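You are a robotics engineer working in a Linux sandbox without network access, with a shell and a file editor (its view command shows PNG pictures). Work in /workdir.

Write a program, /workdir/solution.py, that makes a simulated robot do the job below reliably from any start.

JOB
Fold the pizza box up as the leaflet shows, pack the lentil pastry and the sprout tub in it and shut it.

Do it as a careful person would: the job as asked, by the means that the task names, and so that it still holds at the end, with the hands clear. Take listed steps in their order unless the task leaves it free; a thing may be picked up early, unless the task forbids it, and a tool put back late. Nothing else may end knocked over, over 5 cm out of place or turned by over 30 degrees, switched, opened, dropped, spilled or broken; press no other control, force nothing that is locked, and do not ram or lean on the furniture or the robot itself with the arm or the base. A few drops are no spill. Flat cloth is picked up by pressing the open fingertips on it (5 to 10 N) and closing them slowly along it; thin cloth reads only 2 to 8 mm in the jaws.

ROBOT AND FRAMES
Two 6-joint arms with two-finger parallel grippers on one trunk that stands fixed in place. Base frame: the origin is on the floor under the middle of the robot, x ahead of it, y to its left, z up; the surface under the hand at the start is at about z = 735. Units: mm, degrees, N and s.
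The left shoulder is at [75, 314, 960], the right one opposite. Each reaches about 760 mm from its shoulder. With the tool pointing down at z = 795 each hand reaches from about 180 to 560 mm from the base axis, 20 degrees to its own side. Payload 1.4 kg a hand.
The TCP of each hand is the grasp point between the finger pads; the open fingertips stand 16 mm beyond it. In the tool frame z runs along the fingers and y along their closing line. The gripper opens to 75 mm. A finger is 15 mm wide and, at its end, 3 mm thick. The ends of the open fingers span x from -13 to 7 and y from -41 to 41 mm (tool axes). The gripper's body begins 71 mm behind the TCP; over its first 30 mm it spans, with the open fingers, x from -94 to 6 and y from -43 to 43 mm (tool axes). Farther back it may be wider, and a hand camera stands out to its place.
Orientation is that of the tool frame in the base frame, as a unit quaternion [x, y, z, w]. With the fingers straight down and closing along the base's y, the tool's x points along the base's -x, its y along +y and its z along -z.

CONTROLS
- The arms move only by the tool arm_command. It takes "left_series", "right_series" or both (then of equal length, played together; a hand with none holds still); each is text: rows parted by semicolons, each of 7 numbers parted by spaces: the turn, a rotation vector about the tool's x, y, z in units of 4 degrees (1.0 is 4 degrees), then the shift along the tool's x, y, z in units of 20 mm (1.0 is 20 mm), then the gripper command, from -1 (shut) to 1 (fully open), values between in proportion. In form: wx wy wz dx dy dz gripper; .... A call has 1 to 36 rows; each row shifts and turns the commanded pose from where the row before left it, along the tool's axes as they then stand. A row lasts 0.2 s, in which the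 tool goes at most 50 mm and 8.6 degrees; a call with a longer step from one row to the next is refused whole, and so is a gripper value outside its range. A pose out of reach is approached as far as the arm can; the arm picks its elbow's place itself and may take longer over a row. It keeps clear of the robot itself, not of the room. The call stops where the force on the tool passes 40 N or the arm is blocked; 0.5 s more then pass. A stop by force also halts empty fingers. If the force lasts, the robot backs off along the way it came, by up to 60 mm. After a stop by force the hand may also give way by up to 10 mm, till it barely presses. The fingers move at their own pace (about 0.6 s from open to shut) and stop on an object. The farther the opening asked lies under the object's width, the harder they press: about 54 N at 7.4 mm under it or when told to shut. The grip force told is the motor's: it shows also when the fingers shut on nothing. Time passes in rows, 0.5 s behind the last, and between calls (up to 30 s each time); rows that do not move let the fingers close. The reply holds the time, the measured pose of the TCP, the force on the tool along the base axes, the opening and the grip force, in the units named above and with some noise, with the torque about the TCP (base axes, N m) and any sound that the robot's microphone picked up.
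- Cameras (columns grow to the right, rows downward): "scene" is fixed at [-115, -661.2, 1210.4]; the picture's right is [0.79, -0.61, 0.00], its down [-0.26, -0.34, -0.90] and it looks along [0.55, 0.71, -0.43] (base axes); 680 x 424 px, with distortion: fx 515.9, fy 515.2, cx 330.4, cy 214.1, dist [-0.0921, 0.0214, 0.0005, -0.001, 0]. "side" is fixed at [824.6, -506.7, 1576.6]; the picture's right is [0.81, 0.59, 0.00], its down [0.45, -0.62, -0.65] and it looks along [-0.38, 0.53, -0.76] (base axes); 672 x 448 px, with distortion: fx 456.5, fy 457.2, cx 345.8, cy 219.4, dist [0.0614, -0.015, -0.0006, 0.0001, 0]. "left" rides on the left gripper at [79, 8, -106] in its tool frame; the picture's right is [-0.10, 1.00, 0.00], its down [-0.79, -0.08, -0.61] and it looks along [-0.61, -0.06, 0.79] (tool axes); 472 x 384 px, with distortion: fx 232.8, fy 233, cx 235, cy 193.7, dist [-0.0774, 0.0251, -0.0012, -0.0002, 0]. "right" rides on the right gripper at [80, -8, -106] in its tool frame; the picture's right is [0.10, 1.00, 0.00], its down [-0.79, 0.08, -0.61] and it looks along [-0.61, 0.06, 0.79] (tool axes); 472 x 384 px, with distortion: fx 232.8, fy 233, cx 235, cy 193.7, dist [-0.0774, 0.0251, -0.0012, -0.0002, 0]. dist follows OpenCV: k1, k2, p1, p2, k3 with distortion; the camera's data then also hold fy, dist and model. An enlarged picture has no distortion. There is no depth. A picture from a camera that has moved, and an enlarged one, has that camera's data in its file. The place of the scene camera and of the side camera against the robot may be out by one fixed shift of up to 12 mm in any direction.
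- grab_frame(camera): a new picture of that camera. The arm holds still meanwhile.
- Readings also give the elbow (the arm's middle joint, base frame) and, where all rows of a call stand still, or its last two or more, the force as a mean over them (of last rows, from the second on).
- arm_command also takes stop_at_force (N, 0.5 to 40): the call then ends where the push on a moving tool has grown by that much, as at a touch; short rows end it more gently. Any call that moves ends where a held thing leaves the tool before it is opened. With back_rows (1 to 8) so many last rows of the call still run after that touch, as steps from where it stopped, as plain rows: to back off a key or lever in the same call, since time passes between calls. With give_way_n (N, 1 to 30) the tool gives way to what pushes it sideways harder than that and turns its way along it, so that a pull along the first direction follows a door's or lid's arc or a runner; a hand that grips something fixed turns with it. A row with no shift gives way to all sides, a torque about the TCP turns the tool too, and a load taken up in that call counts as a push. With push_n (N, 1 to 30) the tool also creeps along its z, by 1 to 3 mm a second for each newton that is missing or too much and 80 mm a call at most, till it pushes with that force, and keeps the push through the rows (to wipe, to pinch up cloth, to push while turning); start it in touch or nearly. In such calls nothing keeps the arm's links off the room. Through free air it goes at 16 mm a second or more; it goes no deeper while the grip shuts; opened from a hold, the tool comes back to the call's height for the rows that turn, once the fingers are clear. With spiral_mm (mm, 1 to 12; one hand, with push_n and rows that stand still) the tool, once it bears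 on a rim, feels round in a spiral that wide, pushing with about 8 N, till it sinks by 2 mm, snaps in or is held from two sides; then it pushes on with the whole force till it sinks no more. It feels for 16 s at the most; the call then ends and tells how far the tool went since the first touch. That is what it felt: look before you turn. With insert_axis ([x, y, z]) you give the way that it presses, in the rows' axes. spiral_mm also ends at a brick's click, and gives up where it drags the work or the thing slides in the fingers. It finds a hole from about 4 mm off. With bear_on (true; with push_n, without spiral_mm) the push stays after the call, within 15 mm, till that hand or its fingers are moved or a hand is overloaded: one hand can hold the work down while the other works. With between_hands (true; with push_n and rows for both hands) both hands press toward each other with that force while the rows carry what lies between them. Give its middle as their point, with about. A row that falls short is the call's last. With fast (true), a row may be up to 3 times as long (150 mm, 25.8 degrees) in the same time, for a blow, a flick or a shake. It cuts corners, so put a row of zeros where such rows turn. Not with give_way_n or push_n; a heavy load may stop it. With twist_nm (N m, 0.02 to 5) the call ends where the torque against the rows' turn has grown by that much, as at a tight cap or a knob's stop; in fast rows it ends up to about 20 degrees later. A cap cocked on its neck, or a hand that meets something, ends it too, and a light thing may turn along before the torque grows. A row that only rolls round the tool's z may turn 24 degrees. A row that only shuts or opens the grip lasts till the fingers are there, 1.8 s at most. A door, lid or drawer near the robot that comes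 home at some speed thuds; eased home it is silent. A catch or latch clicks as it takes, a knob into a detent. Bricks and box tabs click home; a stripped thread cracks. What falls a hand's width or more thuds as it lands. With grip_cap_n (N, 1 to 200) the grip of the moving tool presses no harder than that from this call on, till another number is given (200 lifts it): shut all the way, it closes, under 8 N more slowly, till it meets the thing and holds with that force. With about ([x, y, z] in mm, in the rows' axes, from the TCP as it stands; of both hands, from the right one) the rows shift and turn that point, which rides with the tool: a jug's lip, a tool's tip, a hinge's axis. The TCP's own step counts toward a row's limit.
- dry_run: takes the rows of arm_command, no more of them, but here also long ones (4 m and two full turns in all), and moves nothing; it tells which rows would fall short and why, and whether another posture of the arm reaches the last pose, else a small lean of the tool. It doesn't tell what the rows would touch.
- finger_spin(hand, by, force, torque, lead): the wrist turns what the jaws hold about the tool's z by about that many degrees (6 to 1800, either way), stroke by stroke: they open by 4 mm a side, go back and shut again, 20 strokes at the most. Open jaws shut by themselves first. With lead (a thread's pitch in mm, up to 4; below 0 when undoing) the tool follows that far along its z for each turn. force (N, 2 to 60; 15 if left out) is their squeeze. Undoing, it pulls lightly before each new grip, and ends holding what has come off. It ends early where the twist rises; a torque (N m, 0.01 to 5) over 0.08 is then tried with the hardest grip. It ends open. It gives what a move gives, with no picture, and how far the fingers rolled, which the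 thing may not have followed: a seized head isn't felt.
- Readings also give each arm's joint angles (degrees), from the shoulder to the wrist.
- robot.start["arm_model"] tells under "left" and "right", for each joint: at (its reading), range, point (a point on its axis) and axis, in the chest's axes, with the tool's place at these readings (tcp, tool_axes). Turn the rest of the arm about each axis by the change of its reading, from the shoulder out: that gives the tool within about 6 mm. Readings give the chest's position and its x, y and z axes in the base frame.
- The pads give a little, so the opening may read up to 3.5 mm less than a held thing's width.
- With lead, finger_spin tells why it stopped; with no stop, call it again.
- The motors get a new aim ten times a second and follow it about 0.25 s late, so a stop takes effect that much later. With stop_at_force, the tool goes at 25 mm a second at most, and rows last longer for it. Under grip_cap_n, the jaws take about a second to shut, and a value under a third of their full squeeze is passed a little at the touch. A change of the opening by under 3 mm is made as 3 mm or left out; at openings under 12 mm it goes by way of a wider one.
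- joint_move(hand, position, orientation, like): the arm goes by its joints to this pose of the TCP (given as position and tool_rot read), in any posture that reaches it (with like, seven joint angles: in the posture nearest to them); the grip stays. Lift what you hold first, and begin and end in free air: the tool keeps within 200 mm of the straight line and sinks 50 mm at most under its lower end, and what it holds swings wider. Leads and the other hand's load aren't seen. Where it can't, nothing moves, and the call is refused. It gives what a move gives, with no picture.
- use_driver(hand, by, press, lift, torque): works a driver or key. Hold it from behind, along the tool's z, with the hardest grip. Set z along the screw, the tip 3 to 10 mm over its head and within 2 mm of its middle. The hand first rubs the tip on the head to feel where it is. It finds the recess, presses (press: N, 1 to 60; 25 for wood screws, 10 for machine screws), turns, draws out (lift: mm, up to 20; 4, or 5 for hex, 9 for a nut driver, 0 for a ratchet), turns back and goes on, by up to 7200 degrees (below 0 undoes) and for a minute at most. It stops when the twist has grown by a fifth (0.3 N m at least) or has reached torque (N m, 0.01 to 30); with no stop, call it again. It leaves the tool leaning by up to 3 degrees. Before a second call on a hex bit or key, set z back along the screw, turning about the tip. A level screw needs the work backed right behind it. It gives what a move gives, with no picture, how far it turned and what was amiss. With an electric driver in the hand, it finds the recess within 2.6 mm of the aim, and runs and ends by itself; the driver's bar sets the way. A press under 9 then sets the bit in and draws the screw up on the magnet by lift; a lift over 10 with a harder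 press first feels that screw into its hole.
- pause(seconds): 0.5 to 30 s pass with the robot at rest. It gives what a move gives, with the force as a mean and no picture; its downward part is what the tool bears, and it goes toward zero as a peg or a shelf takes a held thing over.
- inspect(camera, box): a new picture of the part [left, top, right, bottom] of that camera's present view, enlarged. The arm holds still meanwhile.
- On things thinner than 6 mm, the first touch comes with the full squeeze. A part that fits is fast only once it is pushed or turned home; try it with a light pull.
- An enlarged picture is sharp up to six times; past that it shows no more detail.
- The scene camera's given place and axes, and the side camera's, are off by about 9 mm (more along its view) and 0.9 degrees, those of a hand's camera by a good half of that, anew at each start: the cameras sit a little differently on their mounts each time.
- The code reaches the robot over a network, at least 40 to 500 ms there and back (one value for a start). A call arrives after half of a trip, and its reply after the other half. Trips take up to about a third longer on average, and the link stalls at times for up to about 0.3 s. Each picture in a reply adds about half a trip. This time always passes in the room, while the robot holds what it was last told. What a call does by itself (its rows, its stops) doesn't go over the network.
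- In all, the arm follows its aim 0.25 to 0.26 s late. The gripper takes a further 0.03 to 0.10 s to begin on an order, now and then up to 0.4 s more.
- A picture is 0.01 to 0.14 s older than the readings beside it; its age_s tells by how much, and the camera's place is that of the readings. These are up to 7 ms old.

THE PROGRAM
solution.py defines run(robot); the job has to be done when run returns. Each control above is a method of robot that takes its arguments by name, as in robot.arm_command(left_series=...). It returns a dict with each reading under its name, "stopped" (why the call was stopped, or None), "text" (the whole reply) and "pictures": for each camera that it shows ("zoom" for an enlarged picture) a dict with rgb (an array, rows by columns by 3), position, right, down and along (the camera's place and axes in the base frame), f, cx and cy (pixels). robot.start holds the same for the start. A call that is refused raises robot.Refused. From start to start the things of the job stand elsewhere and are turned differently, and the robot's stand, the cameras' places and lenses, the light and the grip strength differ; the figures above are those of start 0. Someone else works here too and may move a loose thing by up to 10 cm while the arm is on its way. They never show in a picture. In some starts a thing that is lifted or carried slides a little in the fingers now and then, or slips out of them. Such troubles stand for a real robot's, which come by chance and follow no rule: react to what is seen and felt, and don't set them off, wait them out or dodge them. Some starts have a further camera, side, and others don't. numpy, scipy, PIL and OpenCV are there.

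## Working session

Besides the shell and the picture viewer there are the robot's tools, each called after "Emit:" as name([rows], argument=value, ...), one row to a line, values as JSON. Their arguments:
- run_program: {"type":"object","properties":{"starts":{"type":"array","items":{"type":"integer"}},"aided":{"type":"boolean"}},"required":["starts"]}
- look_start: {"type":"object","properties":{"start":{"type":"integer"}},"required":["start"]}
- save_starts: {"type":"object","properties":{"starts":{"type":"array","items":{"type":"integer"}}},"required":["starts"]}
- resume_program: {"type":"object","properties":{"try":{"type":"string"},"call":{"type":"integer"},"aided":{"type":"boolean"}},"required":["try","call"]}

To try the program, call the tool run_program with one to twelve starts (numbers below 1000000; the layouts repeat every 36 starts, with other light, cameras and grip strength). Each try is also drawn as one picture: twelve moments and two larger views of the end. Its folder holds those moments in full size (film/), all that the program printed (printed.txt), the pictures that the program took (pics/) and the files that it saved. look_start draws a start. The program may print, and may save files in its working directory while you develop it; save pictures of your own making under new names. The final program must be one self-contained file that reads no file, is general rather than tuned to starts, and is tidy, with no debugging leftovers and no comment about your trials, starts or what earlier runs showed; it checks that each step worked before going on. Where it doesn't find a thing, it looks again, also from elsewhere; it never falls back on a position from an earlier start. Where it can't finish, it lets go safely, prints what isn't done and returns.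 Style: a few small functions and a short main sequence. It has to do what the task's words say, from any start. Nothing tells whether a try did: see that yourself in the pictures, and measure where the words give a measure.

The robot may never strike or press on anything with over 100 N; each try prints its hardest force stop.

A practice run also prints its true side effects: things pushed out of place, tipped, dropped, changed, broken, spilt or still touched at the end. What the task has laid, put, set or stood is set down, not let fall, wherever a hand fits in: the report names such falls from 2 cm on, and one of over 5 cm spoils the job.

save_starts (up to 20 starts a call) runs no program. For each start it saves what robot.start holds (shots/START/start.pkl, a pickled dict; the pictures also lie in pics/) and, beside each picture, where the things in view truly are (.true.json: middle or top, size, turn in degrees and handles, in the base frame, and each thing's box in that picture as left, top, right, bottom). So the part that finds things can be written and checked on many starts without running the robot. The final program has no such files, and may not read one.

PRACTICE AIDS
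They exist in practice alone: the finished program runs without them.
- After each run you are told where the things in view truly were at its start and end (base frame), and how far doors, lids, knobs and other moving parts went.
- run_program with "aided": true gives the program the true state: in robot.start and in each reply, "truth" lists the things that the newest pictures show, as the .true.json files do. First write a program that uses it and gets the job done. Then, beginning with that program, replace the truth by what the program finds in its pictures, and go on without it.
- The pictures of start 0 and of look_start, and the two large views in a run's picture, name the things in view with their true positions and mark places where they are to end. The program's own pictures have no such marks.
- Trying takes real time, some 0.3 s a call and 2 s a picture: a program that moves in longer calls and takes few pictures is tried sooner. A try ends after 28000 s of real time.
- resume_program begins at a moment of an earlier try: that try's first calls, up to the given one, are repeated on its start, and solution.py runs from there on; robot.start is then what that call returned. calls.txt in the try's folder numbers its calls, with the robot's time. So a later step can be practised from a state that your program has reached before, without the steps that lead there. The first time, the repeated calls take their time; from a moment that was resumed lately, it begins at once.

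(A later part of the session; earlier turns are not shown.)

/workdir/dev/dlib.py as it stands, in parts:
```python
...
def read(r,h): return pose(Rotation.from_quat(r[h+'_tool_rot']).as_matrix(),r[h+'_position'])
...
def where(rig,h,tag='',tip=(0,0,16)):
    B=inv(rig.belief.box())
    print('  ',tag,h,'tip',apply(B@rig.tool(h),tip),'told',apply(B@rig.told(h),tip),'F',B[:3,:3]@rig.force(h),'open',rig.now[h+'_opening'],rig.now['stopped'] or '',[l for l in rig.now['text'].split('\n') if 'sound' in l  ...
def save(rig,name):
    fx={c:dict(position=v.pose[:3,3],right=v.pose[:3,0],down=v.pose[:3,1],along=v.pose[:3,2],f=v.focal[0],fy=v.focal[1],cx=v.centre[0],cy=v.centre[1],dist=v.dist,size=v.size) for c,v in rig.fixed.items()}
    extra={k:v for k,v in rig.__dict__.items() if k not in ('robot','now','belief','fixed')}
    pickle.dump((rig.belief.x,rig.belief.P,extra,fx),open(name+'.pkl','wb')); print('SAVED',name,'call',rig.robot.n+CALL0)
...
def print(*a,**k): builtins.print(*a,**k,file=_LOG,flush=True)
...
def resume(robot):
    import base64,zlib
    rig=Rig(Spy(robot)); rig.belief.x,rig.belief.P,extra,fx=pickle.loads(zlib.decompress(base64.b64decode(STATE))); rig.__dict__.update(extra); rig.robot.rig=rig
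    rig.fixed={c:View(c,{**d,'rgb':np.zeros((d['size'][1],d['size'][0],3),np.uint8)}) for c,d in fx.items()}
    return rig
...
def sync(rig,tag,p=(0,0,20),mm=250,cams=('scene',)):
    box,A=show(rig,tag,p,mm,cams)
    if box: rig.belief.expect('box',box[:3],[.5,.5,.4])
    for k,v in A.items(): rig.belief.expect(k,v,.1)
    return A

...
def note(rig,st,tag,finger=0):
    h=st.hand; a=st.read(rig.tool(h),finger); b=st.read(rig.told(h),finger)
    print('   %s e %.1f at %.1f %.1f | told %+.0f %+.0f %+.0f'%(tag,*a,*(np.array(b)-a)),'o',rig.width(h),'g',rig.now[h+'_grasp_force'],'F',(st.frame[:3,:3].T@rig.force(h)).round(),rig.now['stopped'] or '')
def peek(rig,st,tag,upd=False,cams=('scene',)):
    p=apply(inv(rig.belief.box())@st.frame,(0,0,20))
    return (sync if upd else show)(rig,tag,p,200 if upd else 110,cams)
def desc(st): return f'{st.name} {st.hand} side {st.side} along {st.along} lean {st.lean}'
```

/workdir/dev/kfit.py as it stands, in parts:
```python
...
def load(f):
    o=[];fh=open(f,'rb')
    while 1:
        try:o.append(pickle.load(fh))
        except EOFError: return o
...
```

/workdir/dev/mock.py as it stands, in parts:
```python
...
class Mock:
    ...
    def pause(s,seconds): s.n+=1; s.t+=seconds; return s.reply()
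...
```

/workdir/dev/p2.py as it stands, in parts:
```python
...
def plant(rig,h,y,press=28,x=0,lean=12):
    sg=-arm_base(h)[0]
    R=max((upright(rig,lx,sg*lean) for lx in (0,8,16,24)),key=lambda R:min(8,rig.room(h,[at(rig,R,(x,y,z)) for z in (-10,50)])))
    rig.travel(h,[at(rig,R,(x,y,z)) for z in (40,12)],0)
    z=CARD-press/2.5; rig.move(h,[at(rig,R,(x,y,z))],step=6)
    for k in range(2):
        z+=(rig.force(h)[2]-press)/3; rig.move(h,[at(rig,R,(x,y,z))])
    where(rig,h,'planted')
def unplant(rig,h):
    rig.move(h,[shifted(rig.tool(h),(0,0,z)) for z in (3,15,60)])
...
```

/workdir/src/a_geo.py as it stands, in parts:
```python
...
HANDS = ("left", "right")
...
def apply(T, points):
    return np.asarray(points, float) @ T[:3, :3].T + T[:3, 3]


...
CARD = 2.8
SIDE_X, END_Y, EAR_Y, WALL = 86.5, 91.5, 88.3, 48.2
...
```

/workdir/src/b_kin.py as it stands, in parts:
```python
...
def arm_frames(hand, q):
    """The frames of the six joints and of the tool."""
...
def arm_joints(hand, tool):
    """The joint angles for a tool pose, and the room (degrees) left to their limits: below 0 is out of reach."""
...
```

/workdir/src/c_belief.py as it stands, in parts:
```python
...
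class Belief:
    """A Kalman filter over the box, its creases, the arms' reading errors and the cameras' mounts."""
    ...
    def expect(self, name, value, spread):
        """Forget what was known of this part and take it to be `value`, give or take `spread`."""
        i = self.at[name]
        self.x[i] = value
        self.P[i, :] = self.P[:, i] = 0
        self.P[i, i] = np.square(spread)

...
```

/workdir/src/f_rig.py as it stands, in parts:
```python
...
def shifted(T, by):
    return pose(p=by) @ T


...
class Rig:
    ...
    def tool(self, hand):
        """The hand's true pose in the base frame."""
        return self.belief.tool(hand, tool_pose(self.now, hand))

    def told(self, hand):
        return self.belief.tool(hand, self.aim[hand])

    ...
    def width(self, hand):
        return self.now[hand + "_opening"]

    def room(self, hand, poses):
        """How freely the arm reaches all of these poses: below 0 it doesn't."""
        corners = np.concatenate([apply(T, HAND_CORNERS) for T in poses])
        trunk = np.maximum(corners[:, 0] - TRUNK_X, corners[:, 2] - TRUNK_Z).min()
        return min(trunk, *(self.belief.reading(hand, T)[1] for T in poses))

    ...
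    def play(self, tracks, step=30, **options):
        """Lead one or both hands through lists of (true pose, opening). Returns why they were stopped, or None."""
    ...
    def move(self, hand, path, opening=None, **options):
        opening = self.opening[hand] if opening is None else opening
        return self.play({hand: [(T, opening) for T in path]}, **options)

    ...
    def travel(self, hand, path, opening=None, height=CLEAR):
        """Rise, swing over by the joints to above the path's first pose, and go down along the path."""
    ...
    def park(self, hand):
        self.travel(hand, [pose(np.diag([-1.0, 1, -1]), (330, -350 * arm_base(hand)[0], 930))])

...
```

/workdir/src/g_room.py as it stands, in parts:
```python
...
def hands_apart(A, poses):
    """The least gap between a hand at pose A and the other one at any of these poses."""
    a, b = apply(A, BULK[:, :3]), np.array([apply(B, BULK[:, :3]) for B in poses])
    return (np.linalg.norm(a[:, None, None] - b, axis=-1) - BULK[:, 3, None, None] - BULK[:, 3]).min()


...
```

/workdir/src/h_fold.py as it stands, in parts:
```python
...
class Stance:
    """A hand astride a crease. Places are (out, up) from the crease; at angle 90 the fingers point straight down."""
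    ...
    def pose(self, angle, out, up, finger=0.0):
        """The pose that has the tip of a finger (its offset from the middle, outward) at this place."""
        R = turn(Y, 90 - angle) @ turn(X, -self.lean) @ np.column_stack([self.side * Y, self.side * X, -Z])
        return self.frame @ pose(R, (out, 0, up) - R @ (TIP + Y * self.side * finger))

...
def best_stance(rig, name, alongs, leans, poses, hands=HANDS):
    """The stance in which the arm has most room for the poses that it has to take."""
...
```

```bash
cd /workdir; for f in dev/p1.py dev/p2.py dev/p3.py dev/p4.py dev/p5.py dev/p6.py dev/e18.py dev/e20.py dev/e21.py dev/mock.py; do echo "#### $f"; cat $f; done
```

```text
#### dev/p1.py
def pry(rig,name,alongs,tilt,cap,press=27,length=None,step=5,hands=HANDS):
    L=length or panel_length(name); th=sum(rig.belief[n][0] for n in ([name,'top'] if name=='inner' else [name]))
    reach=L*np.cos(np.radians(th))+CARD/2*np.sin(np.radians(th)); a=67-reach
    st=best_stance(rig,name,alongs,[0],lambda s:[s.pose(e,-a,up,-34) for e,up in ((88,20),(88,-10),(90+tilt,-12))],hands)
    h=st.hand; print('pry',desc(st),'from %.0f'%th,'room %.0f'%rig.room(h,[st.pose(90+tilt,-a,-12,-34)]))
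    T=lambda e,up,o: st.pose(e,-a-.7*max(0,e-90),CARD/2+up,-o/2)
    rig.travel(h,[T(88.3,35,75),T(88.3,9,75)],75)
    up=-press/2.3; rig.move(h,[T(88.3,up,75)],step=6); up+=(rig.force(h)[2]-press)/2.5
    rig.move(h,[T(88.3,up,72)]+[T(88.3,up,67)]*4,0,grip_cap_n=7.5); note(rig,st,'closed',-rig.width(h)/2)
    e=88.3; rig.move(h,[T(e,up,rig.width(h))],0,grip_cap_n=cap); o0=rig.width(h)
    for goal in np.linspace(90,90+tilt,int(np.ceil(tilt/step))+1)[1:]:
        up+=(rig.force(h)[2]-press)/4-.2*step
        behind=e-st.read(rig.tool(h))[0]; e=goal+np.clip(behind,-6,6)
        rig.move(h,[T(e,up,rig.width(h)-.8)],0); note(rig,st,'tilt',-rig.width(h)/2)
        if rig.width(h)<35 or rig.now['stopped']: break
    peek(rig,st,'  top')
    o=rig.width(h)
    e1,out,_=st.read(rig.tool(h),-o/2); U=lambda e,up: st.pose(e,out,up,-o/2-7)
    rig.play({h:[(T(e,up,o),o+8),(between(T(e,up,o+14),U(e1,2),.5),o+14),(U(e1,4),o+14),(U(e1-4,14),o+14),(U(100,45),o+14)]},grip_cap_n=200)
    peek(rig,st,'  rest',True)
def swing(rig,name,alongs,top,length=None,hands=HANDS,hold=0):
    L=length or panel_length(name); th=sum(rig.belief[n][0] for n in ([name,'top'] if name=='inner' else [name]))
    e0=max(th,min(th+38,75))
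    st=best_stance(rig,name,alongs,range(-30,31,10),lambda s:[s.holding(e,r) for e,r in ((e0,65),(e0,20),(90,25),(top,25))],hands)
    h=st.hand; print('swing',desc(st),'from %.0f'%th,'room',[round(rig.room(h,[st.holding(e,25)])) for e in (e0,90,top)])
    s,c=np.sin(np.radians(e0)),np.cos(np.radians(e0)); edge=L*np.array([np.cos(np.radians(th)),np.sin(np.radians(th))])
    along=np.array([c,s]); out=np.array([s,-c])
    depth=28
    while tip_height(st.pose(e0,*(edge-depth*along+6*out)),0)<2.5: depth-=.5
    o=min(75,2*(depth*np.tan(np.radians(e0-th))+9))
    tipB=edge-depth*along
    rig.travel(h,[st.pose(e0,*(tipB+6*out+k*along),o/2) for k in (25,0)],o); note(rig,st,'astride depth %.0f'%depth,o/2)
    track=[]
    for t in np.linspace(th,e0,7 if e0-th>15 else 2):
        edge=L*np.array([np.cos(np.radians(t)),np.sin(np.radians(t))]); w=depth*np.sin(np.radians(e0-t))+2
        track.append((st.pose(e0,*(edge-depth*along),w/2),w-2))
    track+=[(track[-1][0],0)]*2
    rig.play({h:track}); note(rig,st,'gripped'); peek(rig,st,'  gripped',True)
    if not 1<rig.width(h)<5: rig.move(h,[st.holding(e0,80)],40); return None
    st.locate(); r=np.hypot(*st.read(rig.tool(h))[1:])
    rig.move(h,[st.holding(e,r-1.5) for e in np.linspace(e0,top,14)]); note(rig,st,'top r %.0f'%r); peek(rig,st,'  top')
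    if hold: rig.robot.pause(seconds=hold)
    back=.62*(top-12)
    rig.move(h,[st.holding(e,r) for e in np.linspace(top,back,10)]); st.r=r; st.e=back
    return st
def let_go(rig,st):
    if globals().get('MOCK'): rig.belief.expect(st.name,st.e,.1)
    rig.play({st.hand:[(rig.told(st.hand),25)]*2+[(st.holding(st.e,70),25)]}); peek(rig,st,'  rest',True)
def slide_box(rig,st,place):
    D=pose(turn(Z,place[2]),(*place[:2],TABLE))@inv(rig.belief.box()); T=rig.told(st.hand)
    rig.go(st.hand,[shifted(T,(0,0,2)),shifted(D@T,(0,0,2)),D@T],step=15); rig.belief.expect('box',place,[3,3,2]); peek(rig,st,'  slid',True); st.locate()
def lift(rig,name,alongs,goal=23,**kw):
    for k in range(5):
        th=sum(rig.belief[n][0] for n in ([name,'top'] if name=='inner' else [name]))
        if th>=goal or (globals().get('MOCK') and k==2): rig.belief.expect(name,max(th,goal) if name!='inner' else rig.belief[name][0],.1); return
        pry(rig,name,alongs,*((21,14) if th<4 else (30,11)),**kw)
#### dev/p2.py
FINGER=np.array([(x,y,z) for y in (-3.5,3.5) for x,z in ((6,16),(-4.5,16),(6,-9),(-30,-9))])
def upright(rig,lean_x,lean_y,yaw=0):
    """box-frame rotation: fingers down, camera to the robot; the wrist leans toward the robot by lean_x and to +y by lean_y"""
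    return turn(X,-lean_y)@turn(Y,-lean_x)@turn(Z,yaw)@DOWN
def at(rig,R,p,point=TIP): return rig.belief.box()@pose(R,np.asarray(p,float)-R@point)
def plant(rig,h,y,press=28,x=0,lean=12):
    sg=-arm_base(h)[0]
    R=max((upright(rig,lx,sg*lean) for lx in (0,8,16,24)),key=lambda R:min(8,rig.room(h,[at(rig,R,(x,y,z)) for z in (-10,50)])))
    rig.travel(h,[at(rig,R,(x,y,z)) for z in (40,12)],0)
    z=CARD-press/2.5; rig.move(h,[at(rig,R,(x,y,z))],step=6)
    for k in range(2):
        z+=(rig.force(h)[2]-press)/3; rig.move(h,[at(rig,R,(x,y,z))])
    where(rig,h,'planted')
def unplant(rig,h):
    rig.move(h,[shifted(rig.tool(h),(0,0,z)) for z in (3,15,60)])
def push_ear(rig,h,s,e,top=155):
    name=f"{SIDE[s]} {'front' if e>0 else 'back'} ear"; wall=min(rig.belief[SIDE[s]][0],90)
    def path(R):
        out=[]
        for phi in [-20]+list(np.linspace(0,top,12)):
            c=np.array([s*(SIDE_X+40*np.cos(np.radians(wall))*max(0,1-phi/200)),e*EAR_Y,0])
            way=np.array([-s*np.sin(np.radians(phi)),e*np.cos(np.radians(phi)),0]); n=np.array([-s*np.cos(np.radians(phi)),-e*np.sin(np.radians(phi)),0])
            P=FINGER@R.T-R@TIP; d=P@n; w=np.exp((d-d.max())/4); touch=(w@P/w.sum()); touch=touch+n*(d.max()-touch@n)
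            p=c+36*way-touch-n*CARD/2; p[2]=24; out.append(at(rig,R,p))
        return [shifted(out[0],(0,0,45))]+out
    R=max((upright(rig,lx,e*12,yw) for yw in (0,-30*e,-60*e) for lx in (0,8,-8,16,-16,24)),key=lambda R:min(8,rig.room(h,path(R))))
    P=path(R); print('ear',name,h,'room %.0f'%rig.room(h,P))
    rig.travel(h,P[:2],0); rig.move(h,P[2:],step=10); where(rig,h,'pushed'); show(rig,'  top',(s*60,e*80,20),120,('scene','side'))
    rig.move(h,P[-2:-8:-1]+[shifted(P[-7],(0,0,50))],step=15); sync(rig,'  rest',(0,0,20),250,('scene','side'))
#### dev/p3.py
def roll_ear(rig,h,s,e,top=162):
    name=f"{SIDE[s]} {'front' if e>0 else 'back'} ear"; th=rig.belief[name][0]; r=42; depth=17
    rig.belief.expect(SIDE[s],87,5)
    def merit(st,e0):
        return min(8,rig.room(h,[st.holding(a,r) for a in (e0,60,105,top)]))-abs(abs(st.lean)-90)/20-(e0-th)/10
    st,e0=max(((Stance(rig.belief,name,h,side,s*(132.7-depth),-s*e*lean),th+more) for side in (1,-1) for lean in (60,75,90,105) for more in (0,10,20,30)),key=lambda c:merit(*c))
    print('ear',desc(st),'e0 %.0f'%e0,'room %.0f'%rig.room(h,[st.holding(a,r) for a in (e0,60,105,top)]))
    up=st.frame[:3,1]*np.sign(st.frame[2,1])
    T=st.pose(e0,r*np.cos(np.radians(th)),r*np.sin(np.radians(th)))
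    rig.travel(h,[shifted(T,up*40),T],36)
    rig.play({h:[(T,20),(between(T,st.holding(e0,r),.5),8),(st.holding(e0,r),0),(st.holding(e0,r),0)]}); note(rig,st,'gripped')
    rig.move(h,[st.holding(a,r) for a in np.linspace(e0,top,16)]); note(rig,st,'top'); peek(rig,st,'  top',cams=('scene','side'))
    rig.robot.pause(seconds=5); back=.62*(top-16)
    rig.move(h,[st.holding(a,r) for a in np.linspace(top,back,8)]); T=rig.told(h)
    rig.play({h:[(T,20),(T,20),(shifted(T,up*40),20)]}); peek(rig,st,'  rest',True,('scene','side'))
#### dev/p4.py
def u(a): return np.array([np.cos(np.radians(a)),np.sin(np.radians(a))])
def lead(rig,h,track,chunk=3,log=None):
    off=np.zeros(3)
    for i in range(0,len(track),chunk):
        part=track[i:i+chunk]
        rig.play({h:[(shifted(T,off),o) for T,o in part]},step=10)
        off=np.clip(off+.8*(part[-1][0][:3,3]-rig.tool(h)[:3,3]),-20,20)
        if log: log(i+len(part)-1)
        if rig.now['stopped']: break
    return off
def roll_front(rig,h='left'):
    a0=(rig.belief['top'][0]+rig.belief['inner'][0])/2
    f0=rig.belief['front'][0]
    def P(f,t,i,r): return WALL*u(f)+6.7*u(f+t)+r*u(f+t+i)+CARD/2*u(f+t+i-90)
    keys=[(f0,a0,a0,30,55,0,-3),(f0+5,10,10,26,55,0,-3),(30,14,14,22,57,0,-3),(42,14,14,17,60,0,-3),(57,14,14,13,65,0,-3),(73,14,14,12,70,0,-3),(88,18,14,12,75,0,-3),
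          (90,35,14,12,75,0,-3),(90,50,14,12,75,14,-3),(90,65,14,12,75,28,-2),(90,80,14,12,75,38,-2),(90,92,14,15,75,38,-1),(90,95,20,24,75,38,0),(90,95,35,30,76,38,0),(90,95,50,33,80,32,0),(90,92,65,35,84,26,0),(90,90,72,36,87,20,0)]
    def track(st): return [(st.pose(e,*P(f,t,i,r),-o/2+d),o) for f,t,i,r,e,o,d in keys]
    st=best_stance(rig,'front',(0,),range(-30,31,10),lambda s:[T for T,_ in track(s)],(h,)); K=track(st)
    print('front',desc(st),'room %.0f'%rig.room(h,[T for T,_ in K]))
    out,up=P(f0,a0,a0,30); up=max(5,up-12)
    rig.travel(h,[st.pose(55,out+35,up+20,-3),st.pose(55,out+25,up,-3)],0); rig.move(h,[st.pose(55,out,up+4,-3)],step=8); note(rig,st,'under',-3)
    def log(i): note(rig,st,'key %d want %s'%(i+1,P(*keys[i+1][:4]).round()),-rig.width(h)/2+keys[i+1][6]); peek(rig,st,'    ',cams=('scene','side'))
    lead(rig,h,K[1:],2,log)
    T=st.pose(90,-3.4,12)
    rig.play({h:[(T,16),(T,0),(T,0)]},step=6); note(rig,st,'pinched'); peek(rig,st,'    ',cams=('scene','side'))
    rig.play({h:[(T,30),(T,30),(shifted(T,Z*70),30)]})
#### dev/p5.py
def pinch_fold(rig,name,alongs,top=162,hands=HANDS,hold=5,press=18):
    th=rig.belief[name][0]; L=panel_length(name); e=116; d=u(e-90); edge=L*u(th)
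    a=min(44,(70-edge@d)/d[0])
    e1=122; d1=u(e1-90); w=u(top); n=u(top-90)
    o1=(CARD/2+a*n[0]-CARD/2*n[1])/(d1@n)
    st=best_stance(rig,name,alongs,range(-20,21,10),lambda s:[s.pose(e,-a,up,-37) for up in (-8,40)]+[s.pose(e1,-a,-8,-o1/2)],hands); h=st.hand
    print('pinch',desc(st),'from %.0f a %.0f o %.0f'%(th,a,o1),'room %.0f'%rig.room(h,[st.pose(e1,-a,-8,-o1/2)]))
    T=lambda e,up,o,k=0: st.pose(e,*(np.array([-a,CARD/2+up])+k*u(e)),-o/2)
    rig.travel(h,[T(e,4,75,30),T(e,4,75,4)],75)
    up=-press/2.4; rig.move(h,[T(e,up,75)],step=6); up+=(rig.force(h)[2]-press)/2.5; note(rig,st,'planted',-37.5)
    K=[(T(ee,up,o),o) for ee,o in zip(np.linspace(e,e1,14),np.linspace(75,o1,14))]
    rig.play({h:K}); note(rig,st,'top',-rig.width(h)/2); peek(rig,st,'  top',cams=('scene','side'))
    rig.robot.pause(seconds=hold)
    rig.play({h:K[::-2]+[K[0],(T(e,4,75),75),(T(e,4,75,50),75)]}); peek(rig,st,'  rest',True,('scene','side'))
def edge_lift(rig,h='left',top=45):
    st=best_stance(rig,'front',(0,),(0,),lambda s:[s.pose(90,100,0)],(h,))
    def E(f,deep): b=min(f,12)*.6; return (WALL*u(f)+6.7*u(f+b)+(45.3-deep)*u(f+2*b))
    T=lambda p: st.pose(90,*p,-3)
    rig.travel(h,[T((104,30)),T((104,6))],0); rig.move(h,[T((104,-4))],step=4); note(rig,st,'down',-3)
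    rig.move(h,[T((87,z)) for z in (-4,-3,-2,-1,0,1,2,3,4,6,8)]); note(rig,st,'bit',-3); peek(rig,st,'  bit',cams=('scene','side'))
    rig.move(h,[T(E(f,11)+(0,1)) for f in np.linspace(6,top,10)]); note(rig,st,'top',-3); peek(rig,st,'  top',cams=('scene','side'))
    rig.move(h,[T(E(f,d)) for f,d in ((35,8),(27,4),(20,0),(18,-12))]); peek(rig,st,'  rest',True,('scene','side'))
#### dev/p6.py
from itertools import product
def standing(b): 
    P=panel_poses(b.angles()); return [n for n in PANELS if P[n][2,2]<.95]
def press_pose(rig,h,spots,others=(),box=None):
    sg=-arm_base(h)[0]; B=rig.belief.box(); up=standing(rig.belief); best=[]
    for spot,yaw,lx,ly in product(spots,(0,-45,45,-90,90),(0,15,30,-15),(0,12,24)):
        R=turn(X,-sg*ly)@turn(Y,-lx)@turn(Z,yaw)@DOWN; U=pose(R,(*spot,CARD)-R@TIP); T=B@U
        cost=np.hypot(lx,ly)/8+abs(yaw)/60+np.hypot(*np.subtract(spot,spots[0]))/15
        if others: cost+=max(0,25-hands_apart(T,others))
        best.append((cost,T,U))
    def full(c):
        cost,T,U=c; poses=[shifted(T,Z*z) for z in (-12,50)]+([box@U] if box is not None else [])
        return cost+max(0,8-rig.room(h,poses))+(max(0,8-card_gap(rig.belief,[T],up)) if up else 0)
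    best.sort(key=lambda c:c[0]); top=(1e9,None)
    for c in best:
        if c[0]>=top[0]: break
        top=min(top,(full(c),c[1]),key=lambda t:t[0])
    T=top[1]; print('press',h,'cost %.1f'%top[0],apply(inv(B)@T,TIP),(inv(B)@T)[:3,2].round(2)*10,(inv(B)@T)[:3,0].round(2)*10,'apart %.0f'%(hands_apart(T,others) if others else 0))
    return T
def press(rig,h,T,force):
    rig.travel(h,[shifted(T,Z*45),shifted(T,Z*10)],0)
    z=-force/2.6; rig.move(h,[shifted(T,Z*z)],step=6)
    for k in range(2):
        z+=(rig.force(h)[2]-force)/3; rig.move(h,[shifted(T,Z*z)])
    where(rig,h,'pressed')
def drag(rig,place):
    goal=pose(turn(Z,place[2]),(*place[:2],TABLE))
    T={h:press_pose(rig,h,[(0,y)],box=goal) for h,y in (('left',115),('right',-170))}
    for h in HANDS: press(rig,h,T[h],14)
    B=rig.belief.box(); held={h:inv(B)@rig.tool(h) for h in HANDS}; off={h:rig.told(h)[:3,3]-rig.tool(h)[:3,3] for h in HANDS}
    n=int(max(gap(B@held[h],goal@held[h])[0] for h in HANDS)/35)+1
    for share in [*np.linspace(0,1,n+1)[1:],1,1]:
        want={h:between(B,goal,share)@held[h] for h in HANDS}
        rig.play({h:[(shifted(want[h],off[h]),0)] for h in HANDS},step=8)
        for h in HANDS:
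            off[h][:2]+=.6*(want[h]-rig.tool(h))[:2,3]; off[h][2]+=(rig.force(h)[2]-14)/4
        print('   drag %.2f'%share,*[((want[h]-rig.tool(h))[:3,3],rig.force(h)) for h in HANDS])
    for h in HANDS: unplant(rig,h)
    rig.belief.expect('box',place,[5,5,3]); sync(rig,'dragged')
def lift_edge(rig,st,L,push,top):
    h=st.hand; T=lambda out,up: st.pose(90,out,up,-3)
    rig.travel(h,[T(L+5,30),T(L+5,6)],0); rig.move(h,[T(L+5,-4.5)],step=4); note(rig,st,'down',-3)
    deep=12
    for k in range(3):
        rig.move(h,[T(L-deep,-3.5)],step=5); F=st.frame[:3,0]@rig.force(h); note(rig,st,'bite %.0f'%deep,-3)
        if F>push-1: break
        deep=min(32,deep+(push-F)*2)
    rig.move(h,[T(L-deep,z) for z in (-2.5,-1.5,-.5,.5,1.5,2.5)]+[T(*(L*u(a)+(-deep,1))) for a in np.arange(4,top,4)]); note(rig,st,'top',-3); peek(rig,st,'  top')
    rig.move(h,[T(*(L*u(a)+(-d,0))) for a,d in ((top-10,deep/2),(top-20,0),(top-22,-20))],step=10); peek(rig,st,'  rest',True)
def wall_path(st,th,top):
    L=panel_length(st.name); P=[]
    for a in np.linspace(th,top,15):
        r=np.interp(a,(25,80),(L-22,L-12)) ; p=r*u(a)+CARD/2*u(a-90)
        if a<90: p=np.array([L*u(a)[0]+CARD/2*u(a)[1],max(5,L*u(a)[1]-11)])
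        P.append(st.pose(90,*p,-3))
    return P
def raise_wall(rig,s):
    name=SIDE[s]; h='right'; L=WALL
    first=best_stance(rig,name,(-40,-20,0,20),(0,-10,10),lambda t:[t.pose(90,L+5,up,-3) for up in (-5,40)],(h,))
    second=max((Stance(rig.belief,name,h,side,-55,lean) for side in (1,-1) for lean in (-25,25)),key=lambda t:min(8,rig.room(h,wall_path(t,20,163)))-t.pose(90,0,0)[1,2]*-10)
    print('wall',desc(first),desc(second),rig.room(h,[first.pose(90,L+5,0,-3)]),rig.room(h,wall_path(second,20,163)))
    others=[first.pose(90,*(L*u(a)-(5,0)),-3) for a in (0,55)]+wall_path(second,20,163)[::2]
    press(rig,'left',press_pose(rig,'left',[(-s*x,first.along+y) for y in (20,40,60) for x in (30,0,50)],others),30); save(rig,name+'0')
    for k in range(3):
        if rig.belief[name][0]>18: break
        first.locate(); lift_edge(rig,first,L,10,58)
        if globals().get('MOCK'): rig.belief.expect(name,24,.1)
    second.locate(); P=wall_path(second,rig.belief[name][0],163); out=second.frame[:3,0]
    rig.travel(h,[shifted(P[0],out*6+Z*25),shifted(P[0],out*6)],0)
    lead(rig,h,[(T,0) for T in P+P[-1:]],4,lambda i:(note(rig,second,'key',-3),peek(rig,second,'   ')))
    rig.robot.pause(seconds=4); rig.move(h,P[-2:5:-1]+[shifted(P[6],out*8+Z*40)],step=15); peek(rig,second,'  rest',True)
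    unplant(rig,'left'); rig.park('right')
#### dev/e18.py
def run(robot):
    rig=resume(robot); sync(rig,'start',cams=('scene','side'))
    for s in ('far','near'): pinch_fold(rig,s,(-30,0,30),hands=('right',))
    save(rig,'walls')
    for e,holder,y in ((-1,'left',165),(1,'right',-220)):
        plant(rig,holder,y,press=18)
        for s in (NEAR,FAR): roll_ear(rig,OTHER[holder],s,e)
        unplant(rig,holder); rig.park(holder)
    sync(rig,'ears',cams=('scene','side')); rig.park('left'); plant(rig,'right',-30,press=27,lean=20); save(rig,'ears')
    edge_lift(rig); save(rig,'held')
    roll_front(rig); unplant(rig,'right'); rig.park('right'); rig.park('left'); sync(rig,'end',cams=('scene','side')); save(rig,'front')
#### dev/e20.py
def run(robot):
    rig=resume(robot); sync(rig,'start')
    drag(rig,(372,-62,0)); rig.park('right'); save(rig,'dragged')
    for s in (NEAR,FAR): raise_wall(rig,s)
    rig.park('left'); sync(rig,'end',cams=('scene','side')); save(rig,'walls')
#### dev/e21.py
def run(robot):
    rig=Rig(robot); rnd=np.random.default_rng(1); out=[]
    def row(A,B):
        D=inv(A)@B; return " ".join(f"{v:.5f}" for v in (*rotvec(D[:3,:3])/4,*D[:3,3]/20,-1))
    def some(h,p):
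        sg=-arm_base(h)[0]
        R=turn(X,-sg*rnd.uniform(-10,40))@turn(Y,-rnd.uniform(-20,30))@turn(Z,rnd.uniform(-110,110))@DOWN
        return pose(R,p)
    while len(out)<500:
        p=np.array([rnd.uniform(250,500),rnd.uniform(-120,130),rnd.uniform(755,800)])
        a=rnd.uniform(-110,110); q=p+rnd.uniform(60,260)*np.array([np.sin(np.radians(a)),-np.cos(np.radians(a)),0]); q[2]=rnd.uniform(755,800)+rnd.choice([0,0,0,150])
        A,B=some('left',p),some('right',q)
        if min(rig.room('left',[A]),rig.room('right',[B]))<8 or not -15<hands_apart(A,[B])<90: continue
        r=robot.dry_run(left_series=row(rig.aim['left'],A)+';'+row(A,A),right_series=row(A,A)+';'+row(rig.aim['right'],B))
        out.append((A,B,r['text']))
    pickle.dump(out,open('pairs.pkl','wb'))
#### dev/mock.py
"""kinematic mock: python3 dev/mock.py START  (runs solution.py; pictures are blank)"""
import sys,os,pickle,json,glob,runpy,numpy as np
from scipy.spatial.transform import Rotation as Rot
class Mock:
    class Refused(Exception): pass
    def __init__(s,n,G,start=None):
        s.G=G; s.start=start or pickle.load(open(f'/workdir/shots/{n}/start.pkl','rb'))
        if start is None: s.start['truth']=[t for f in glob.glob(f'/workdir/shots/{n}/pics/*.true.json') for t in json.load(open(f))['things']]
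        s.first=pickle.load(open(f'/workdir/shots/{n}/start.pkl','rb'))
        s.T={h:G['tool_pose'](s.start,h) for h in ('left','right')}; s.o={h:75. for h in s.T}; s.n=0; s.t=0; s.trace=[]
    def reply(s):
        r=dict(stopped=None,text='',pictures={},t=s.t,truth=[])
        for h,T in s.T.items():
            r[h+'_position']=T[:3,3].tolist(); r[h+'_tool_rot']=Rot.from_matrix(T[:3,:3]).as_quat().tolist(); r[h+'_force']=[0,0,0]; r[h+'_moment']=[0,0,0]; r[h+'_opening']=max(s.o[h],2.2); r[h+'_grasp_force']=0
        return r
    def arm_command(s,left_series=None,right_series=None,**kw):
        s.n+=1
        S={h:[list(map(float,r.split())) for r in t.split(';')] for h,t in (('left',left_series),('right',right_series)) if t}
        assert len({len(v) for v in S.values()})==1
        n=len(list(S.values())[0]); assert n<=36; s.t+=n*.2+.7
        for i in range(n):
            for h,R in S.items():
                r=np.array(R[i]); assert abs(r[6])<=1 and np.linalg.norm(r[:3])*4<=8.6 and np.linalg.norm(r[3:6])*20<=50,r
                s.T[h]=s.T[h]@s.G['pose'](s.G['from_rotvec'](r[:3]*4),r[3:6]*20); s.o[h]=(r[6]+1)*37.5
            s.trace.append((s.n,dict(s.T),dict(s.o)))
        return s.reply()
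    def dry_run(s,**kw): s.n+=1; return dict(text='every row is in reach',stopped=None)
    def pause(s,seconds): s.n+=1; s.t+=seconds; return s.reply()
    def pic(s,c):
        p=dict(s.first['pictures'][c]); p['rgb']=np.full_like(p['rgb'],128)
        if c in s.T:
            C=s.T[c]@s.G['MOUNT'][c]; p.update(position=C[:3,3],right=C[:3,0],down=C[:3,1],along=C[:3,2])
        return p
    def grab_frame(s,camera): s.n+=1; return dict(pictures={camera:s.pic(camera)},text='',stopped=None,truth=[])
    def inspect(s,camera,box): s.n+=1; return dict(pictures={'zoom':s.pic(camera)},text='',stopped=None,truth=[])
if __name__=='__main__':
    os.makedirs('/tmp/mock',exist_ok=True); os.chdir('/tmp/mock')
    G=runpy.run_path('/workdir/solution.py'); G['run'].__globals__['MOCK']=True
    m=Mock(int(sys.argv[1]),G)
    if 'STATE' in G:
        import zlib,base64
        m.start['truth']=[]; ex=pickle.loads(zlib.decompress(base64.b64decode(G['STATE'])))[2]; m.T=dict(ex['aim']); m.o=dict(ex['opening']); m.start.update({k:v for k,v in m.reply().items() if k not in('truth','pictures')})
    if 1: G['run'](m); print('mock ok',m.n,'calls',round(m.t),'s')
```

View /workdir/start0/pics/000_side.png

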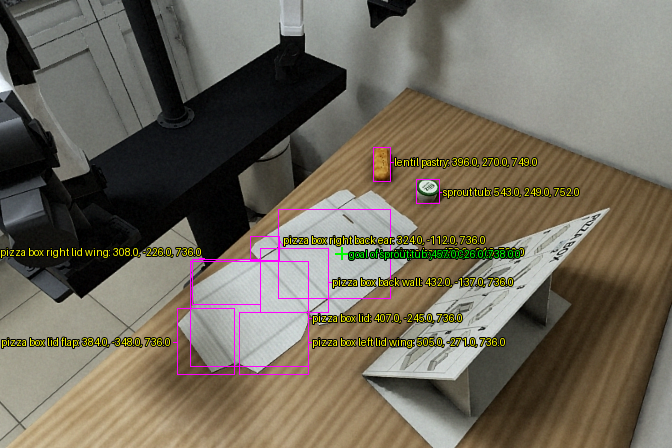

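```bash
cd /workdir; tail -n 22 dev/dlib.py | cut -c1-260; cat dev/go.sh dev/log.sh dev/mk.sh dev/st.py | cut -c1-300; python3 - <<'E'
import pickle,collections,re
P=pickle.load(open('runs/042_start32/pairs.pkl','rb'))
c=collections.Counter(re.sub(r'[-\d.]+','#',t.split('\n')[0])[:200] for _,_,t in P)
for k,v in c.most_common(8): print(v,k)
for _,_,t in P[:60]:
    if 'meet' in t: print(t[:600]); break
E
```

```text
    box,A=show(rig,tag,p,mm,cams)
    if box: rig.belief.expect('box',box[:3],[.5,.5,.4])
    for k,v in A.items(): rig.belief.expect(k,v,.1)
    return A

def clear(rig,poses):
    def row(A,B):
        D=inv(A)@B; return " ".join(f"{v:.5f}" for v in (*rotvec(D[:3,:3])/4,*D[:3,3]/20,1))
    S={}
    for h,path in poses.items():
        R=[rig.aim[h]]+[rig.belief.reading(h,T)[0] for T in path]; S[h+'_series']=';'.join(row(a,b) for a,b in zip(R,R[1:]))
    t=rig.robot.dry_run(**S)['text']; print('   dry',t[:130]); return 'in reach' in t

def begin(robot):
    rig=Rig(Spy(robot)); rig.robot.rig=rig; calibrate(rig); return rig
def note(rig,st,tag,finger=0):
    h=st.hand; a=st.read(rig.tool(h),finger); b=st.read(rig.told(h),finger)
    print('   %s e %.1f at %.1f %.1f | told %+.0f %+.0f %+.0f'%(tag,*a,*(np.array(b)-a)),'o',rig.width(h),'g',rig.now[h+'_grasp_force'],'F',(st.frame[:3,:3].T@rig.force(h)).round(),rig.now['stopped'] or '')
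def peek(rig,st,tag,upd=False,cams=('scene',)):
    p=apply(inv(rig.belief.box())@st.frame,(0,0,20))
    return (sync if upd else show)(rig,tag,p,200 if upd else 110,cams)
def desc(st): return f'{st.name} {st.hand} side {st.side} along {st.along} lean {st.lean}'
#!/bin/bash
# go.sh START files... : build and check in the mock
cd /workdir; n=$1; shift; dev/mk.sh "$@" && python3 dev/mock.py $n 2>&1 | tail -4
#!/bin/bash
cd /workdir; for d in $(ls -d runs/* | tail -${1:-1}); do echo $d; sed "s/'//g; s/near /n/g; s/far /f/g; s/front ear/FE/g; s/back ear/BE/g; s/: /:/g; s/, /,/g; s/; the commanded pose.*//" $d/log.txt | cut -c1-${2:-160}; done
#!/bin/bash
# mk.sh experiment.py : library + experiment -> solution.py
cd /workdir; cat src/[a-y]_*.py dev/dlib.py "$@" > solution.py; python3 -m py_compile solution.py
"""st.py RUN NAME : write dev/state.py holding the saved belief, print the call number"""
import sys,re,base64,zlib,glob
run=glob.glob(f'/workdir/runs/{sys.argv[1]}*')[0]
n=re.findall(rf'SAVED {sys.argv[2]} call (\d+)',open(run+'/log.txt').read())[-1]
open('/workdir/dev/state.py','w').write(f"STATE={base64.b64encode(zlib.compress(open(f'{run}/{sys.argv[2]}.pkl','rb').read()))!r}\nCALL0={n}\n"); print(run,'call',n)
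215 every row is in reach
159 left hand would fall short: row #, # (row #: the arm would meet the other arm; short by # mm and # degrees; no clear posture reaches the last pose from here; it does with the tool turned by [#, #, #] 
81 right hand would fall short: row # (row #: the arm would meet the other arm; short by # mm and # degrees; another posture of the arm reaches the last pose)
26 left hand would fall short: row #, # (row #: the arm would meet the other arm; short by # mm and # degrees; no clear posture reaches the last pose from here)
9 left hand would fall short: row #, # (row #: the arm would meet the other arm; short by # mm and # degrees; another posture of the arm reaches the last pose)
7 left hand would fall short: row # (row #: the arm would meet the other arm; short by # mm and # degrees; no clear posture reaches the last pose from here; it does with the tool turned by [#, #, #] deg
1 right hand would fall short: row # (row #: the arm would meet the robot's body; short by # mm and # degrees; no clear posture reaches the last pose from here; it does with the tool turned by [#, #, #]
1 left hand would fall short: row # (row #: the arm would meet the robot's body; short by # mm and # degrees; another posture of the arm reaches the last pose)
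left hand would fall short: row 1, 2 (row 1: the arm would meet the other arm; short by 121.0 mm and 17.0 degrees; no clear posture reaches the last pose from here; it does with the tool turned by [-19.0, 22.0, -7.0] degrees about the base axes)
right hand would fall short: row 2 (row 2: the arm would meet the other arm; short by 39.0 mm and 100.0 degrees; another posture of the arm reaches the last pose)
```

```bash
cd /workdir; cat > dev/capfit.py <<'E'
import pickle,re,numpy as np
exec(''.join(open(f'src/{f}').read() for f in ('a_geo.py','b_kin.py','c_belief.py','f_rig.py','g_room.py')))
P=pickle.load(open('runs/042_start32/pairs.pkl','rb'))
P=[p for p in P if "robot's body" not in p[2]]
y=np.array(['other arm' in t for _,_,t in P]); 
d0=np.array([hands_apart(A,[B]) for A,B,_ in P])
for lo in range(-15,90,10): m=(d0>=lo)&(d0<lo+10); print(lo,m.sum(),y[m].mean().round(2))
def segs(h,T):
    q=arm_joints(h,T)[0]; F=arm_frames(h,q)
    a=lambda p: apply(T,p)
    return dict(upper=(F[1][:3,3],F[2][:3,3]),fore=(apply(F[2],(-60,0,60)),F[3][:3,3]),wrist=(F[3][:3,3],F[4][:3,3]),motor=(F[4][:3,3],a((-44,0,-110))),body=(a((-44,0,-110)),a((-44,0,-80))),finger=(a((-25,0,-60)),a((0,0,0))),cam=(a((30,0,-120)),a((80,0,-110))))
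S=[(segs('left',A),segs('right',B)) for A,B,_ in P]
names=list(S[0][0]); t=np.linspace(0,1,12)[:,None]
D=np.array([[[np.linalg.norm((a[i][0]+(a[i][1]-a[i][0])*t)[:,None]-(b[j][0]+(b[j][1]-b[j][0])*t),axis=-1).min() for j in names] for i in names] for a,b in S])
from scipy.optimize import minimize
def gapf(r): return (D-r[:,None]-r).reshape(len(D),-1).min(1)
def loss(r): g=gapf(r); return np.log1p(np.exp(np.clip(np.where(y,g,-g)/4,-30,6))).sum()
best=min((minimize(loss,np.random.uniform(20,60,len(names)),method='Powell') for _ in range(6)),key=lambda r:r.fun)
print(dict(zip(names,best.x.round())),best.fun); g=gapf(best.x)
for lo in range(-50,60,10): m=(g>=lo)&(g<lo+10); print(lo,m.sum(),y[m].mean().round(2) if m.any() else '')
E
python3 dev/capfit.py
```

```text
-15 50 0.66
-5 52 0.73
5 40 0.57
15 53 0.68
25 57 0.6
35 43 0.58
45 48 0.44
55 36 0.47
65 51 0.53
75 45 0.49
85 22 0.27
{'upper': np.float64(203.0), 'fore': np.float64(103.0), 'wrist': np.float64(34.0), 'motor': np.float64(70.0), 'body': np.float64(32.0), 'finger': np.float64(33.0), 'cam': np.float64(20.0)} 596.8137048302225
-50 31 0.77
-40 31 0.58
-30 33 0.7
-20 43 0.65
-10 41 0.39
0 47 0.43
10 48 0.46
20 34 0.29
30 33 0.21
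40 20 0.2
50 5 0.0
```

```bash
cd /workdir; sed -i "s/P=\[p for p in P if \"robot's body\" not in p\[2\]\]/P=[p for p in P if \"robot's body\" not in p[2] and not ('another posture' in p[2] and 'no clear' not in p[2])]/" dev/capfit.py; python3 dev/capfit.py; python3 - <<'E'
import pickle,collections,re
P=pickle.load(open('/workdir/runs/042_start32/pairs.pkl','rb'))
n=0
for A,B,t in P:
    if 'meet' in t:
        print(A[:3,3].round(),B[:3,3].round(),re.sub(r'the arm would meet |hand would fall short|degrees|posture| reaches the last pose','',t).replace('\n',' // ')[:260]); n+=1
        if n>9: break
E
```

```text
-15 34 0.5
-5 36 0.61
5 30 0.43
15 40 0.57
25 47 0.51
35 38 0.53
45 39 0.31
55 30 0.37
65 47 0.49
75 44 0.48
85 21 0.24
{'upper': np.float64(201.0), 'fore': np.float64(101.0), 'wrist': np.float64(35.0), 'motor': np.float64(37.0), 'body': np.float64(60.0), 'finger': np.float64(31.0), 'cam': np.float64(20.0)} 565.6324781411433
-50 16 0.56
-40 24 0.67
-30 28 0.57
-20 33 0.55
-10 37 0.41
0 38 0.42
10 46 0.39
20 39 0.26
30 26 0.31
40 26 0.19
50 12 0.08
[447. -44. 775.] [308. -67. 914.] left : row 1, 2 (row 1: the other arm; short by 121.0 mm and 17.0 ; no clear  from here; it does with the tool turned by [-19.0, 22.0, -7.0]  about the base axes) // right : row 2 (row 2: the other arm; short by 39.0 mm and 100.0 ; another  of the arm)
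[422.   5. 758.] [418. -97. 761.] left : row 1, 2 (row 1: the other arm; short by 30.0 mm and 5.0 ; another  of the arm) // right : row 2 (row 2: the other arm; short by 204.0 mm and 81.0 ; another  of the arm)
[ 376. -116.  777.] [490. -88. 939.] left : row 1, 2 (row 1: the other arm; short by 249.0 mm and 66.0 ; no clear  from here; it does with the tool turned by [-12.0, -7.0, -6.0]  about the base axes) // right : row 2 (row 2: the other arm; short by 63.0 mm and 23.0 ; another  of the arm)
[391. -23. 791.] [ 482. -237.  788.] left : row 1, 2 (row 1: the other arm; short by 124.0 mm and 21.0 ; no clear  from here)
[319.  18. 780.] [ 319. -127.  781.] left : row 1, 2 (row 1: the other arm; short by 100.0 mm and 33.0 ; no clear  from here; it does with the tool turned by [14.0, -1.0, 6.0]  about the base axes)
[378. -55. 773.] [ 390. -146.  917.] left : row 1, 2 (row 1: the other arm; short by 83.0 mm and 10.0 ; no clear  from here; it does with the tool turned by [-12.0, -9.0, -2.0]  about the base axes)
[ 355. -114.  763.] [ 418. -158.  919.] left : row 1, 2 (row 1: the other arm; short by 178.0 mm and 41.0 ; no clear  from here)
[332. 113. 791.] [234. -97. 769.] right : row 2 (row 2: the robot's body; short by 3.0 mm and 1.0 ; no clear  from here; it does with the tool turned by [-13.0, 8.0, 3.0]  about the base axes)
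[500. -45. 776.] [ 592. -219.  765.] left : row 1, 2 (row 1: the other arm; short by 78.0 mm and 16.0 ; no clear  from here; it does with the tool turned by [-11.0, 8.0, -5.0]  about the base axes) // right : row 2 (row 2: the other arm; short by 345.0 mm and 75.0 ; another  of the arm)
[290. -30. 793.] [ 229. -120.  945.] left : row 1, 2 (row 1: the other arm; short by 60.0 mm and 14.0 ; no clear  from here; it does with the tool turned by [-13.0, -5.0, 4.0]  about the base axes) // right : row 2 (row 2: the other arm; short by 99.0 mm and 100.0 ; another  of the arm)
```

```bash
cd /workdir; cat > dev/lib1.py <<'E'
import pickle,re,numpy as np,glob
exec(''.join(open(f).read() for f in sorted(glob.glob('/workdir/src/[a-y]_*.py'))))
np.set_printoptions(precision=1,suppress=True,linewidth=200)
class R0(Rig):
    def __init__(s,box=(372,-60,0)): s.belief=Belief(); s.belief.expect('box',box,1)
def u(a): return np.array([np.cos(np.radians(a)),np.sin(np.radians(a))])
E
cat > /tmp/r.py <<'E'
exec(open('/workdir/dev/lib1.py').read())
rig=R0()
for h in HANDS:
  for side in (1,-1):
    for lean in (-30,-15,0,15,30):
        st=Stance(rig.belief,'front',h,side,0,lean)
        print(h,side,lean,[round(rig.room(h,[st.pose(e,*(WALL*u(f)))])) for f,e in ((45,45),(45,55),(45,70),(30,100),(15,125),(15,135),(15,145),(50,140),(60,150))])
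E
python3 /tmp/r.py
```

```text
left 1 -30 [13, 13, 7, -19, -44, -60, -77, -75, -94]
left 1 -15 [41, 43, 35, 12, -21, -36, -56, -53, -76]
left 1 0 [45, 55, 58, 33, 3, -21, -30, -28, -53]
left 1 15 [42, 46, 54, 52, 24, 8, -16, -13, -31]
left 1 30 [28, 32, 40, 59, 44, 29, 11, 13, -12]
left -1 -30 [-54, -60, -48, -27, -32, -36, -45, -43, -65]
left -1 -15 [-52, -46, -37, -22, -7, -20, -36, -36, -43]
left -1 0 [-33, -31, -28, -18, -6, 0, -15, -13, -38]
left -1 15 [-17, -19, -19, -15, -6, -1, 4, 3, -13]
left -1 30 [-7, -11, -14, -14, -8, -4, 2, 1, 6]
right 1 -30 [-149, -128, -97, -45, -12, -3, 3, 6, 12]
right 1 -15 [-130, -106, -68, -4, 37, 42, 34, 38, 29]
right 1 0 [-107, -79, -38, 33, 61, 53, 44, 48, 39]
right 1 15 [-78, -50, -7, 58, 66, 59, 48, 53, 43]
right 1 30 [-47, -18, 23, 59, 54, 46, 29, 41, 24]
right -1 -30 [-122, -97, -60, -26, -38, -43, -48, -49, -57]
right -1 -15 [-95, -68, -28, -17, -22, -23, -23, -26, -26]
right -1 0 [-65, -38, -2, -10, -11, -9, -6, -10, -6]
right -1 15 [-34, -16, 0, -5, -3, 0, 4, 0, 4]
right -1 30 [-17, 4, 0, -1, 2, 5, 9, 6, 10]
```

```bash
cd /workdir; cat > dev/q1.py <<'E'
def u(a): return np.array([np.cos(np.radians(a)),np.sin(np.radians(a))])
def lead(rig,h,track,chunk=3,log=None,**kw):
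    off=np.zeros(3)
    for i in range(0,len(track),chunk):
        part=track[i:i+chunk]
        rig.play({h:[(shifted(T,off),o) for T,o in part]},step=10,**kw)
        off=np.clip(off+.8*(part[-1][0][:3,3]-rig.tool(h)[:3,3]),-20,20)
        if log: log(i+len(part)-1)
        if rig.now['stopped']: break
    return off
BOTH=('scene','side')
def raise_front(rig,h='left',top=86):
    st=best_stance(rig,'front',(0,),(0,),lambda s:[s.pose(90,100,0)],(h,))
    def E(f,deep): b=min(f,12)*.6; return (WALL*u(f)+6.7*u(f+b)+(45.3-deep)*u(f+2*b))
    T=lambda p: st.pose(90,*p,-3)
    rig.travel(h,[T((104,30)),T((104,6))],0); rig.move(h,[T((104,-4))],step=4); note(rig,st,'down',-3)
    rig.move(h,[T((87,z)) for z in (-4,-3,-2,-1,0,1,2,3,4,6,8)]); note(rig,st,'bit',-3)
    lead(rig,h,[(T(E(f,11+f/12)+(0,1)),0) for f in [*np.linspace(6,top,17),top]],6,lambda i:(note(rig,st,'key',-3),peek(rig,st,'   ')))
    rig.move(h,[T(E(f,d)) for f,d in ((70,14),(55,10),(45,0),(40,-15))],step=12); peek(rig,st,'  rest',True,BOTH)
def crease_top(rig,h='left',lean=20,r=5,f1=20,t1=118):
    b=rig.belief; f,t,i=(b[n][0] for n in ('front','top','inner'))
    st=Stance(b,'front',h,1,0,lean)
    H=lambda f,t,r=r: st.pose(f+t,*(WALL*u(f)+r*u(f+t)))
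    print('crease_top room',rig.room(h,[H(f,t+i),H(f1,t1)]))
    rig.travel(h,[H(f,t+i,75),H(f,t+i,40),H(f,t+i)],30); note(rig,st,'astride'); 
    rig.move(h,[H(f,t+i)]*2,0); note(rig,st,'gripped'); peek(rig,st,'  gripped',cams=BOTH)
    lead(rig,h,[(H(*k),0) for k in [*np.linspace((f,t+i),(f1,t1),15),(f1,t1)]],4,lambda i:(note(rig,st,'key'),peek(rig,st,'   ')))
    rig.robot.pause(seconds=4); f2,t2=50,.62*(t1-16)
    rig.move(h,[H(*k) for k in np.linspace((f1,t1),(f2,t2),8)]); peek(rig,st,'  back')
    rig.play({h:[(H(f2,t2),20),(H(f2,t2),34),(H(f2,t2,75),34)]}); peek(rig,st,'  rest',True,BOTH)
def clamp_front(rig,h='left'):
    b=rig.belief; f0,t0,i0=(b[n][0] for n in ('front','top','inner'))
    def face(f,r,off=0): return r*u(f)+(CARD/2+off)*u(f-90)
    def jaws(st,f,t,i,r,hh,off=0):
        a=face(f,hh); c=WALL*u(f)+6.7*u(f+t)+face(f+t+i,r,off); d=a-c; o=np.hypot(*d)
        return st.pose(90+np.degrees(np.arctan2(d[1],d[0])),*a,o/2),o
    keys=[(87,t0,i0,40,42,10),(87,max(t0,68),i0,37,42),(87,80,max(i0,5),36,40),(87,90,max(i0,10),34,38),(87,92,20,33,34),(87,92,30,33,30),(87,92,40,33,26),(88,92,50,33,22),(88,92,60,33,19),(88,92,70,33,16),(89,91,78,34,14)]
    def track(st):
        return [(st.pose(45,*face(f,42),37.5),75) for f in [*np.linspace(f0,87,7),87]],[jaws(st,*k) for k in keys]
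    st=best_stance(rig,'front',(0,),range(-30,31,10),lambda s:[T for K in track(s) for T,_ in K],(h,)); A,K=track(st)
    print('clamp',desc(st),'room %.0f'%rig.room(h,[T for T,_ in A+K]))
    T=st.pose(45,*face(f0,40,10),37.5)
    rig.travel(h,[T@pose(p=(0,0,-60)),T],75)
    def log(i): note(rig,st,'key %d'%i,rig.width(h)/2); peek(rig,st,'    ',cams=BOTH)
    lead(rig,h,A+K,2,lambda i: log(i) if i>=7 else None)
    T=rig.told(h)
    rig.move(h,[T,T],0,grip_cap_n=25); note(rig,st,'pinched'); peek(rig,st,'    ',cams=BOTH)
    rig.play({h:[(T,30),(T,30),(shifted(T,Z*70),30)]},grip_cap_n=200); peek(rig,st,'  rest',True,BOTH)
E
cat > dev/e22.py <<'E'
def run(robot):
    rig=resume(robot); sync(rig,'start',cams=BOTH)
    raise_front(rig); unplant(rig,'right'); rig.park('right'); save(rig,'raised')
    crease_top(rig); rig.park('left'); save(rig,'creased')
    plant(rig,'right',-30,press=27,lean=20); sync(rig,'held',cams=BOTH); clamp_front(rig)
    unplant(rig,'right'); rig.park('right'); rig.park('left'); sync(rig,'end',cams=BOTH); save(rig,'front')
E
python3 dev/st.py 040 ears; dev/go.sh 32 dev/state.py dev/p2.py dev/q1.py dev/e22.py; grep -i room /tmp/mock/log.txt
```

```text
/workdir/runs/040_start32 call 303
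mock ok 89 calls 101 s
crease_top room -37.23739664660626
clamp front left side 1 along 0 lean 10 room -53
```

```bash
cd /workdir; python3 - <<'E'
s=open('dev/q1.py').read()
s=s.replace("step=12); peek(rig,st,'  rest',True,BOTH)","step=12); rig.belief.expect('front',43,8); peek(rig,st,'  rest',True,BOTH)")
s=s.replace("(H(f2,t2,75),34)]}); peek","(H(f2,t2,75),34)]}); b.expect('top',62,8); peek")
open('dev/q1.py','w').write(s)
E
dev/go.sh 32 dev/state.py dev/p2.py dev/q1.py dev/e22.py; grep -i room /tmp/mock/log.txt
```

```text
mock ok 89 calls 90 s
crease_top room 3.218699456177802
clamp front left side 1 along 0 lean 0 room 43
```

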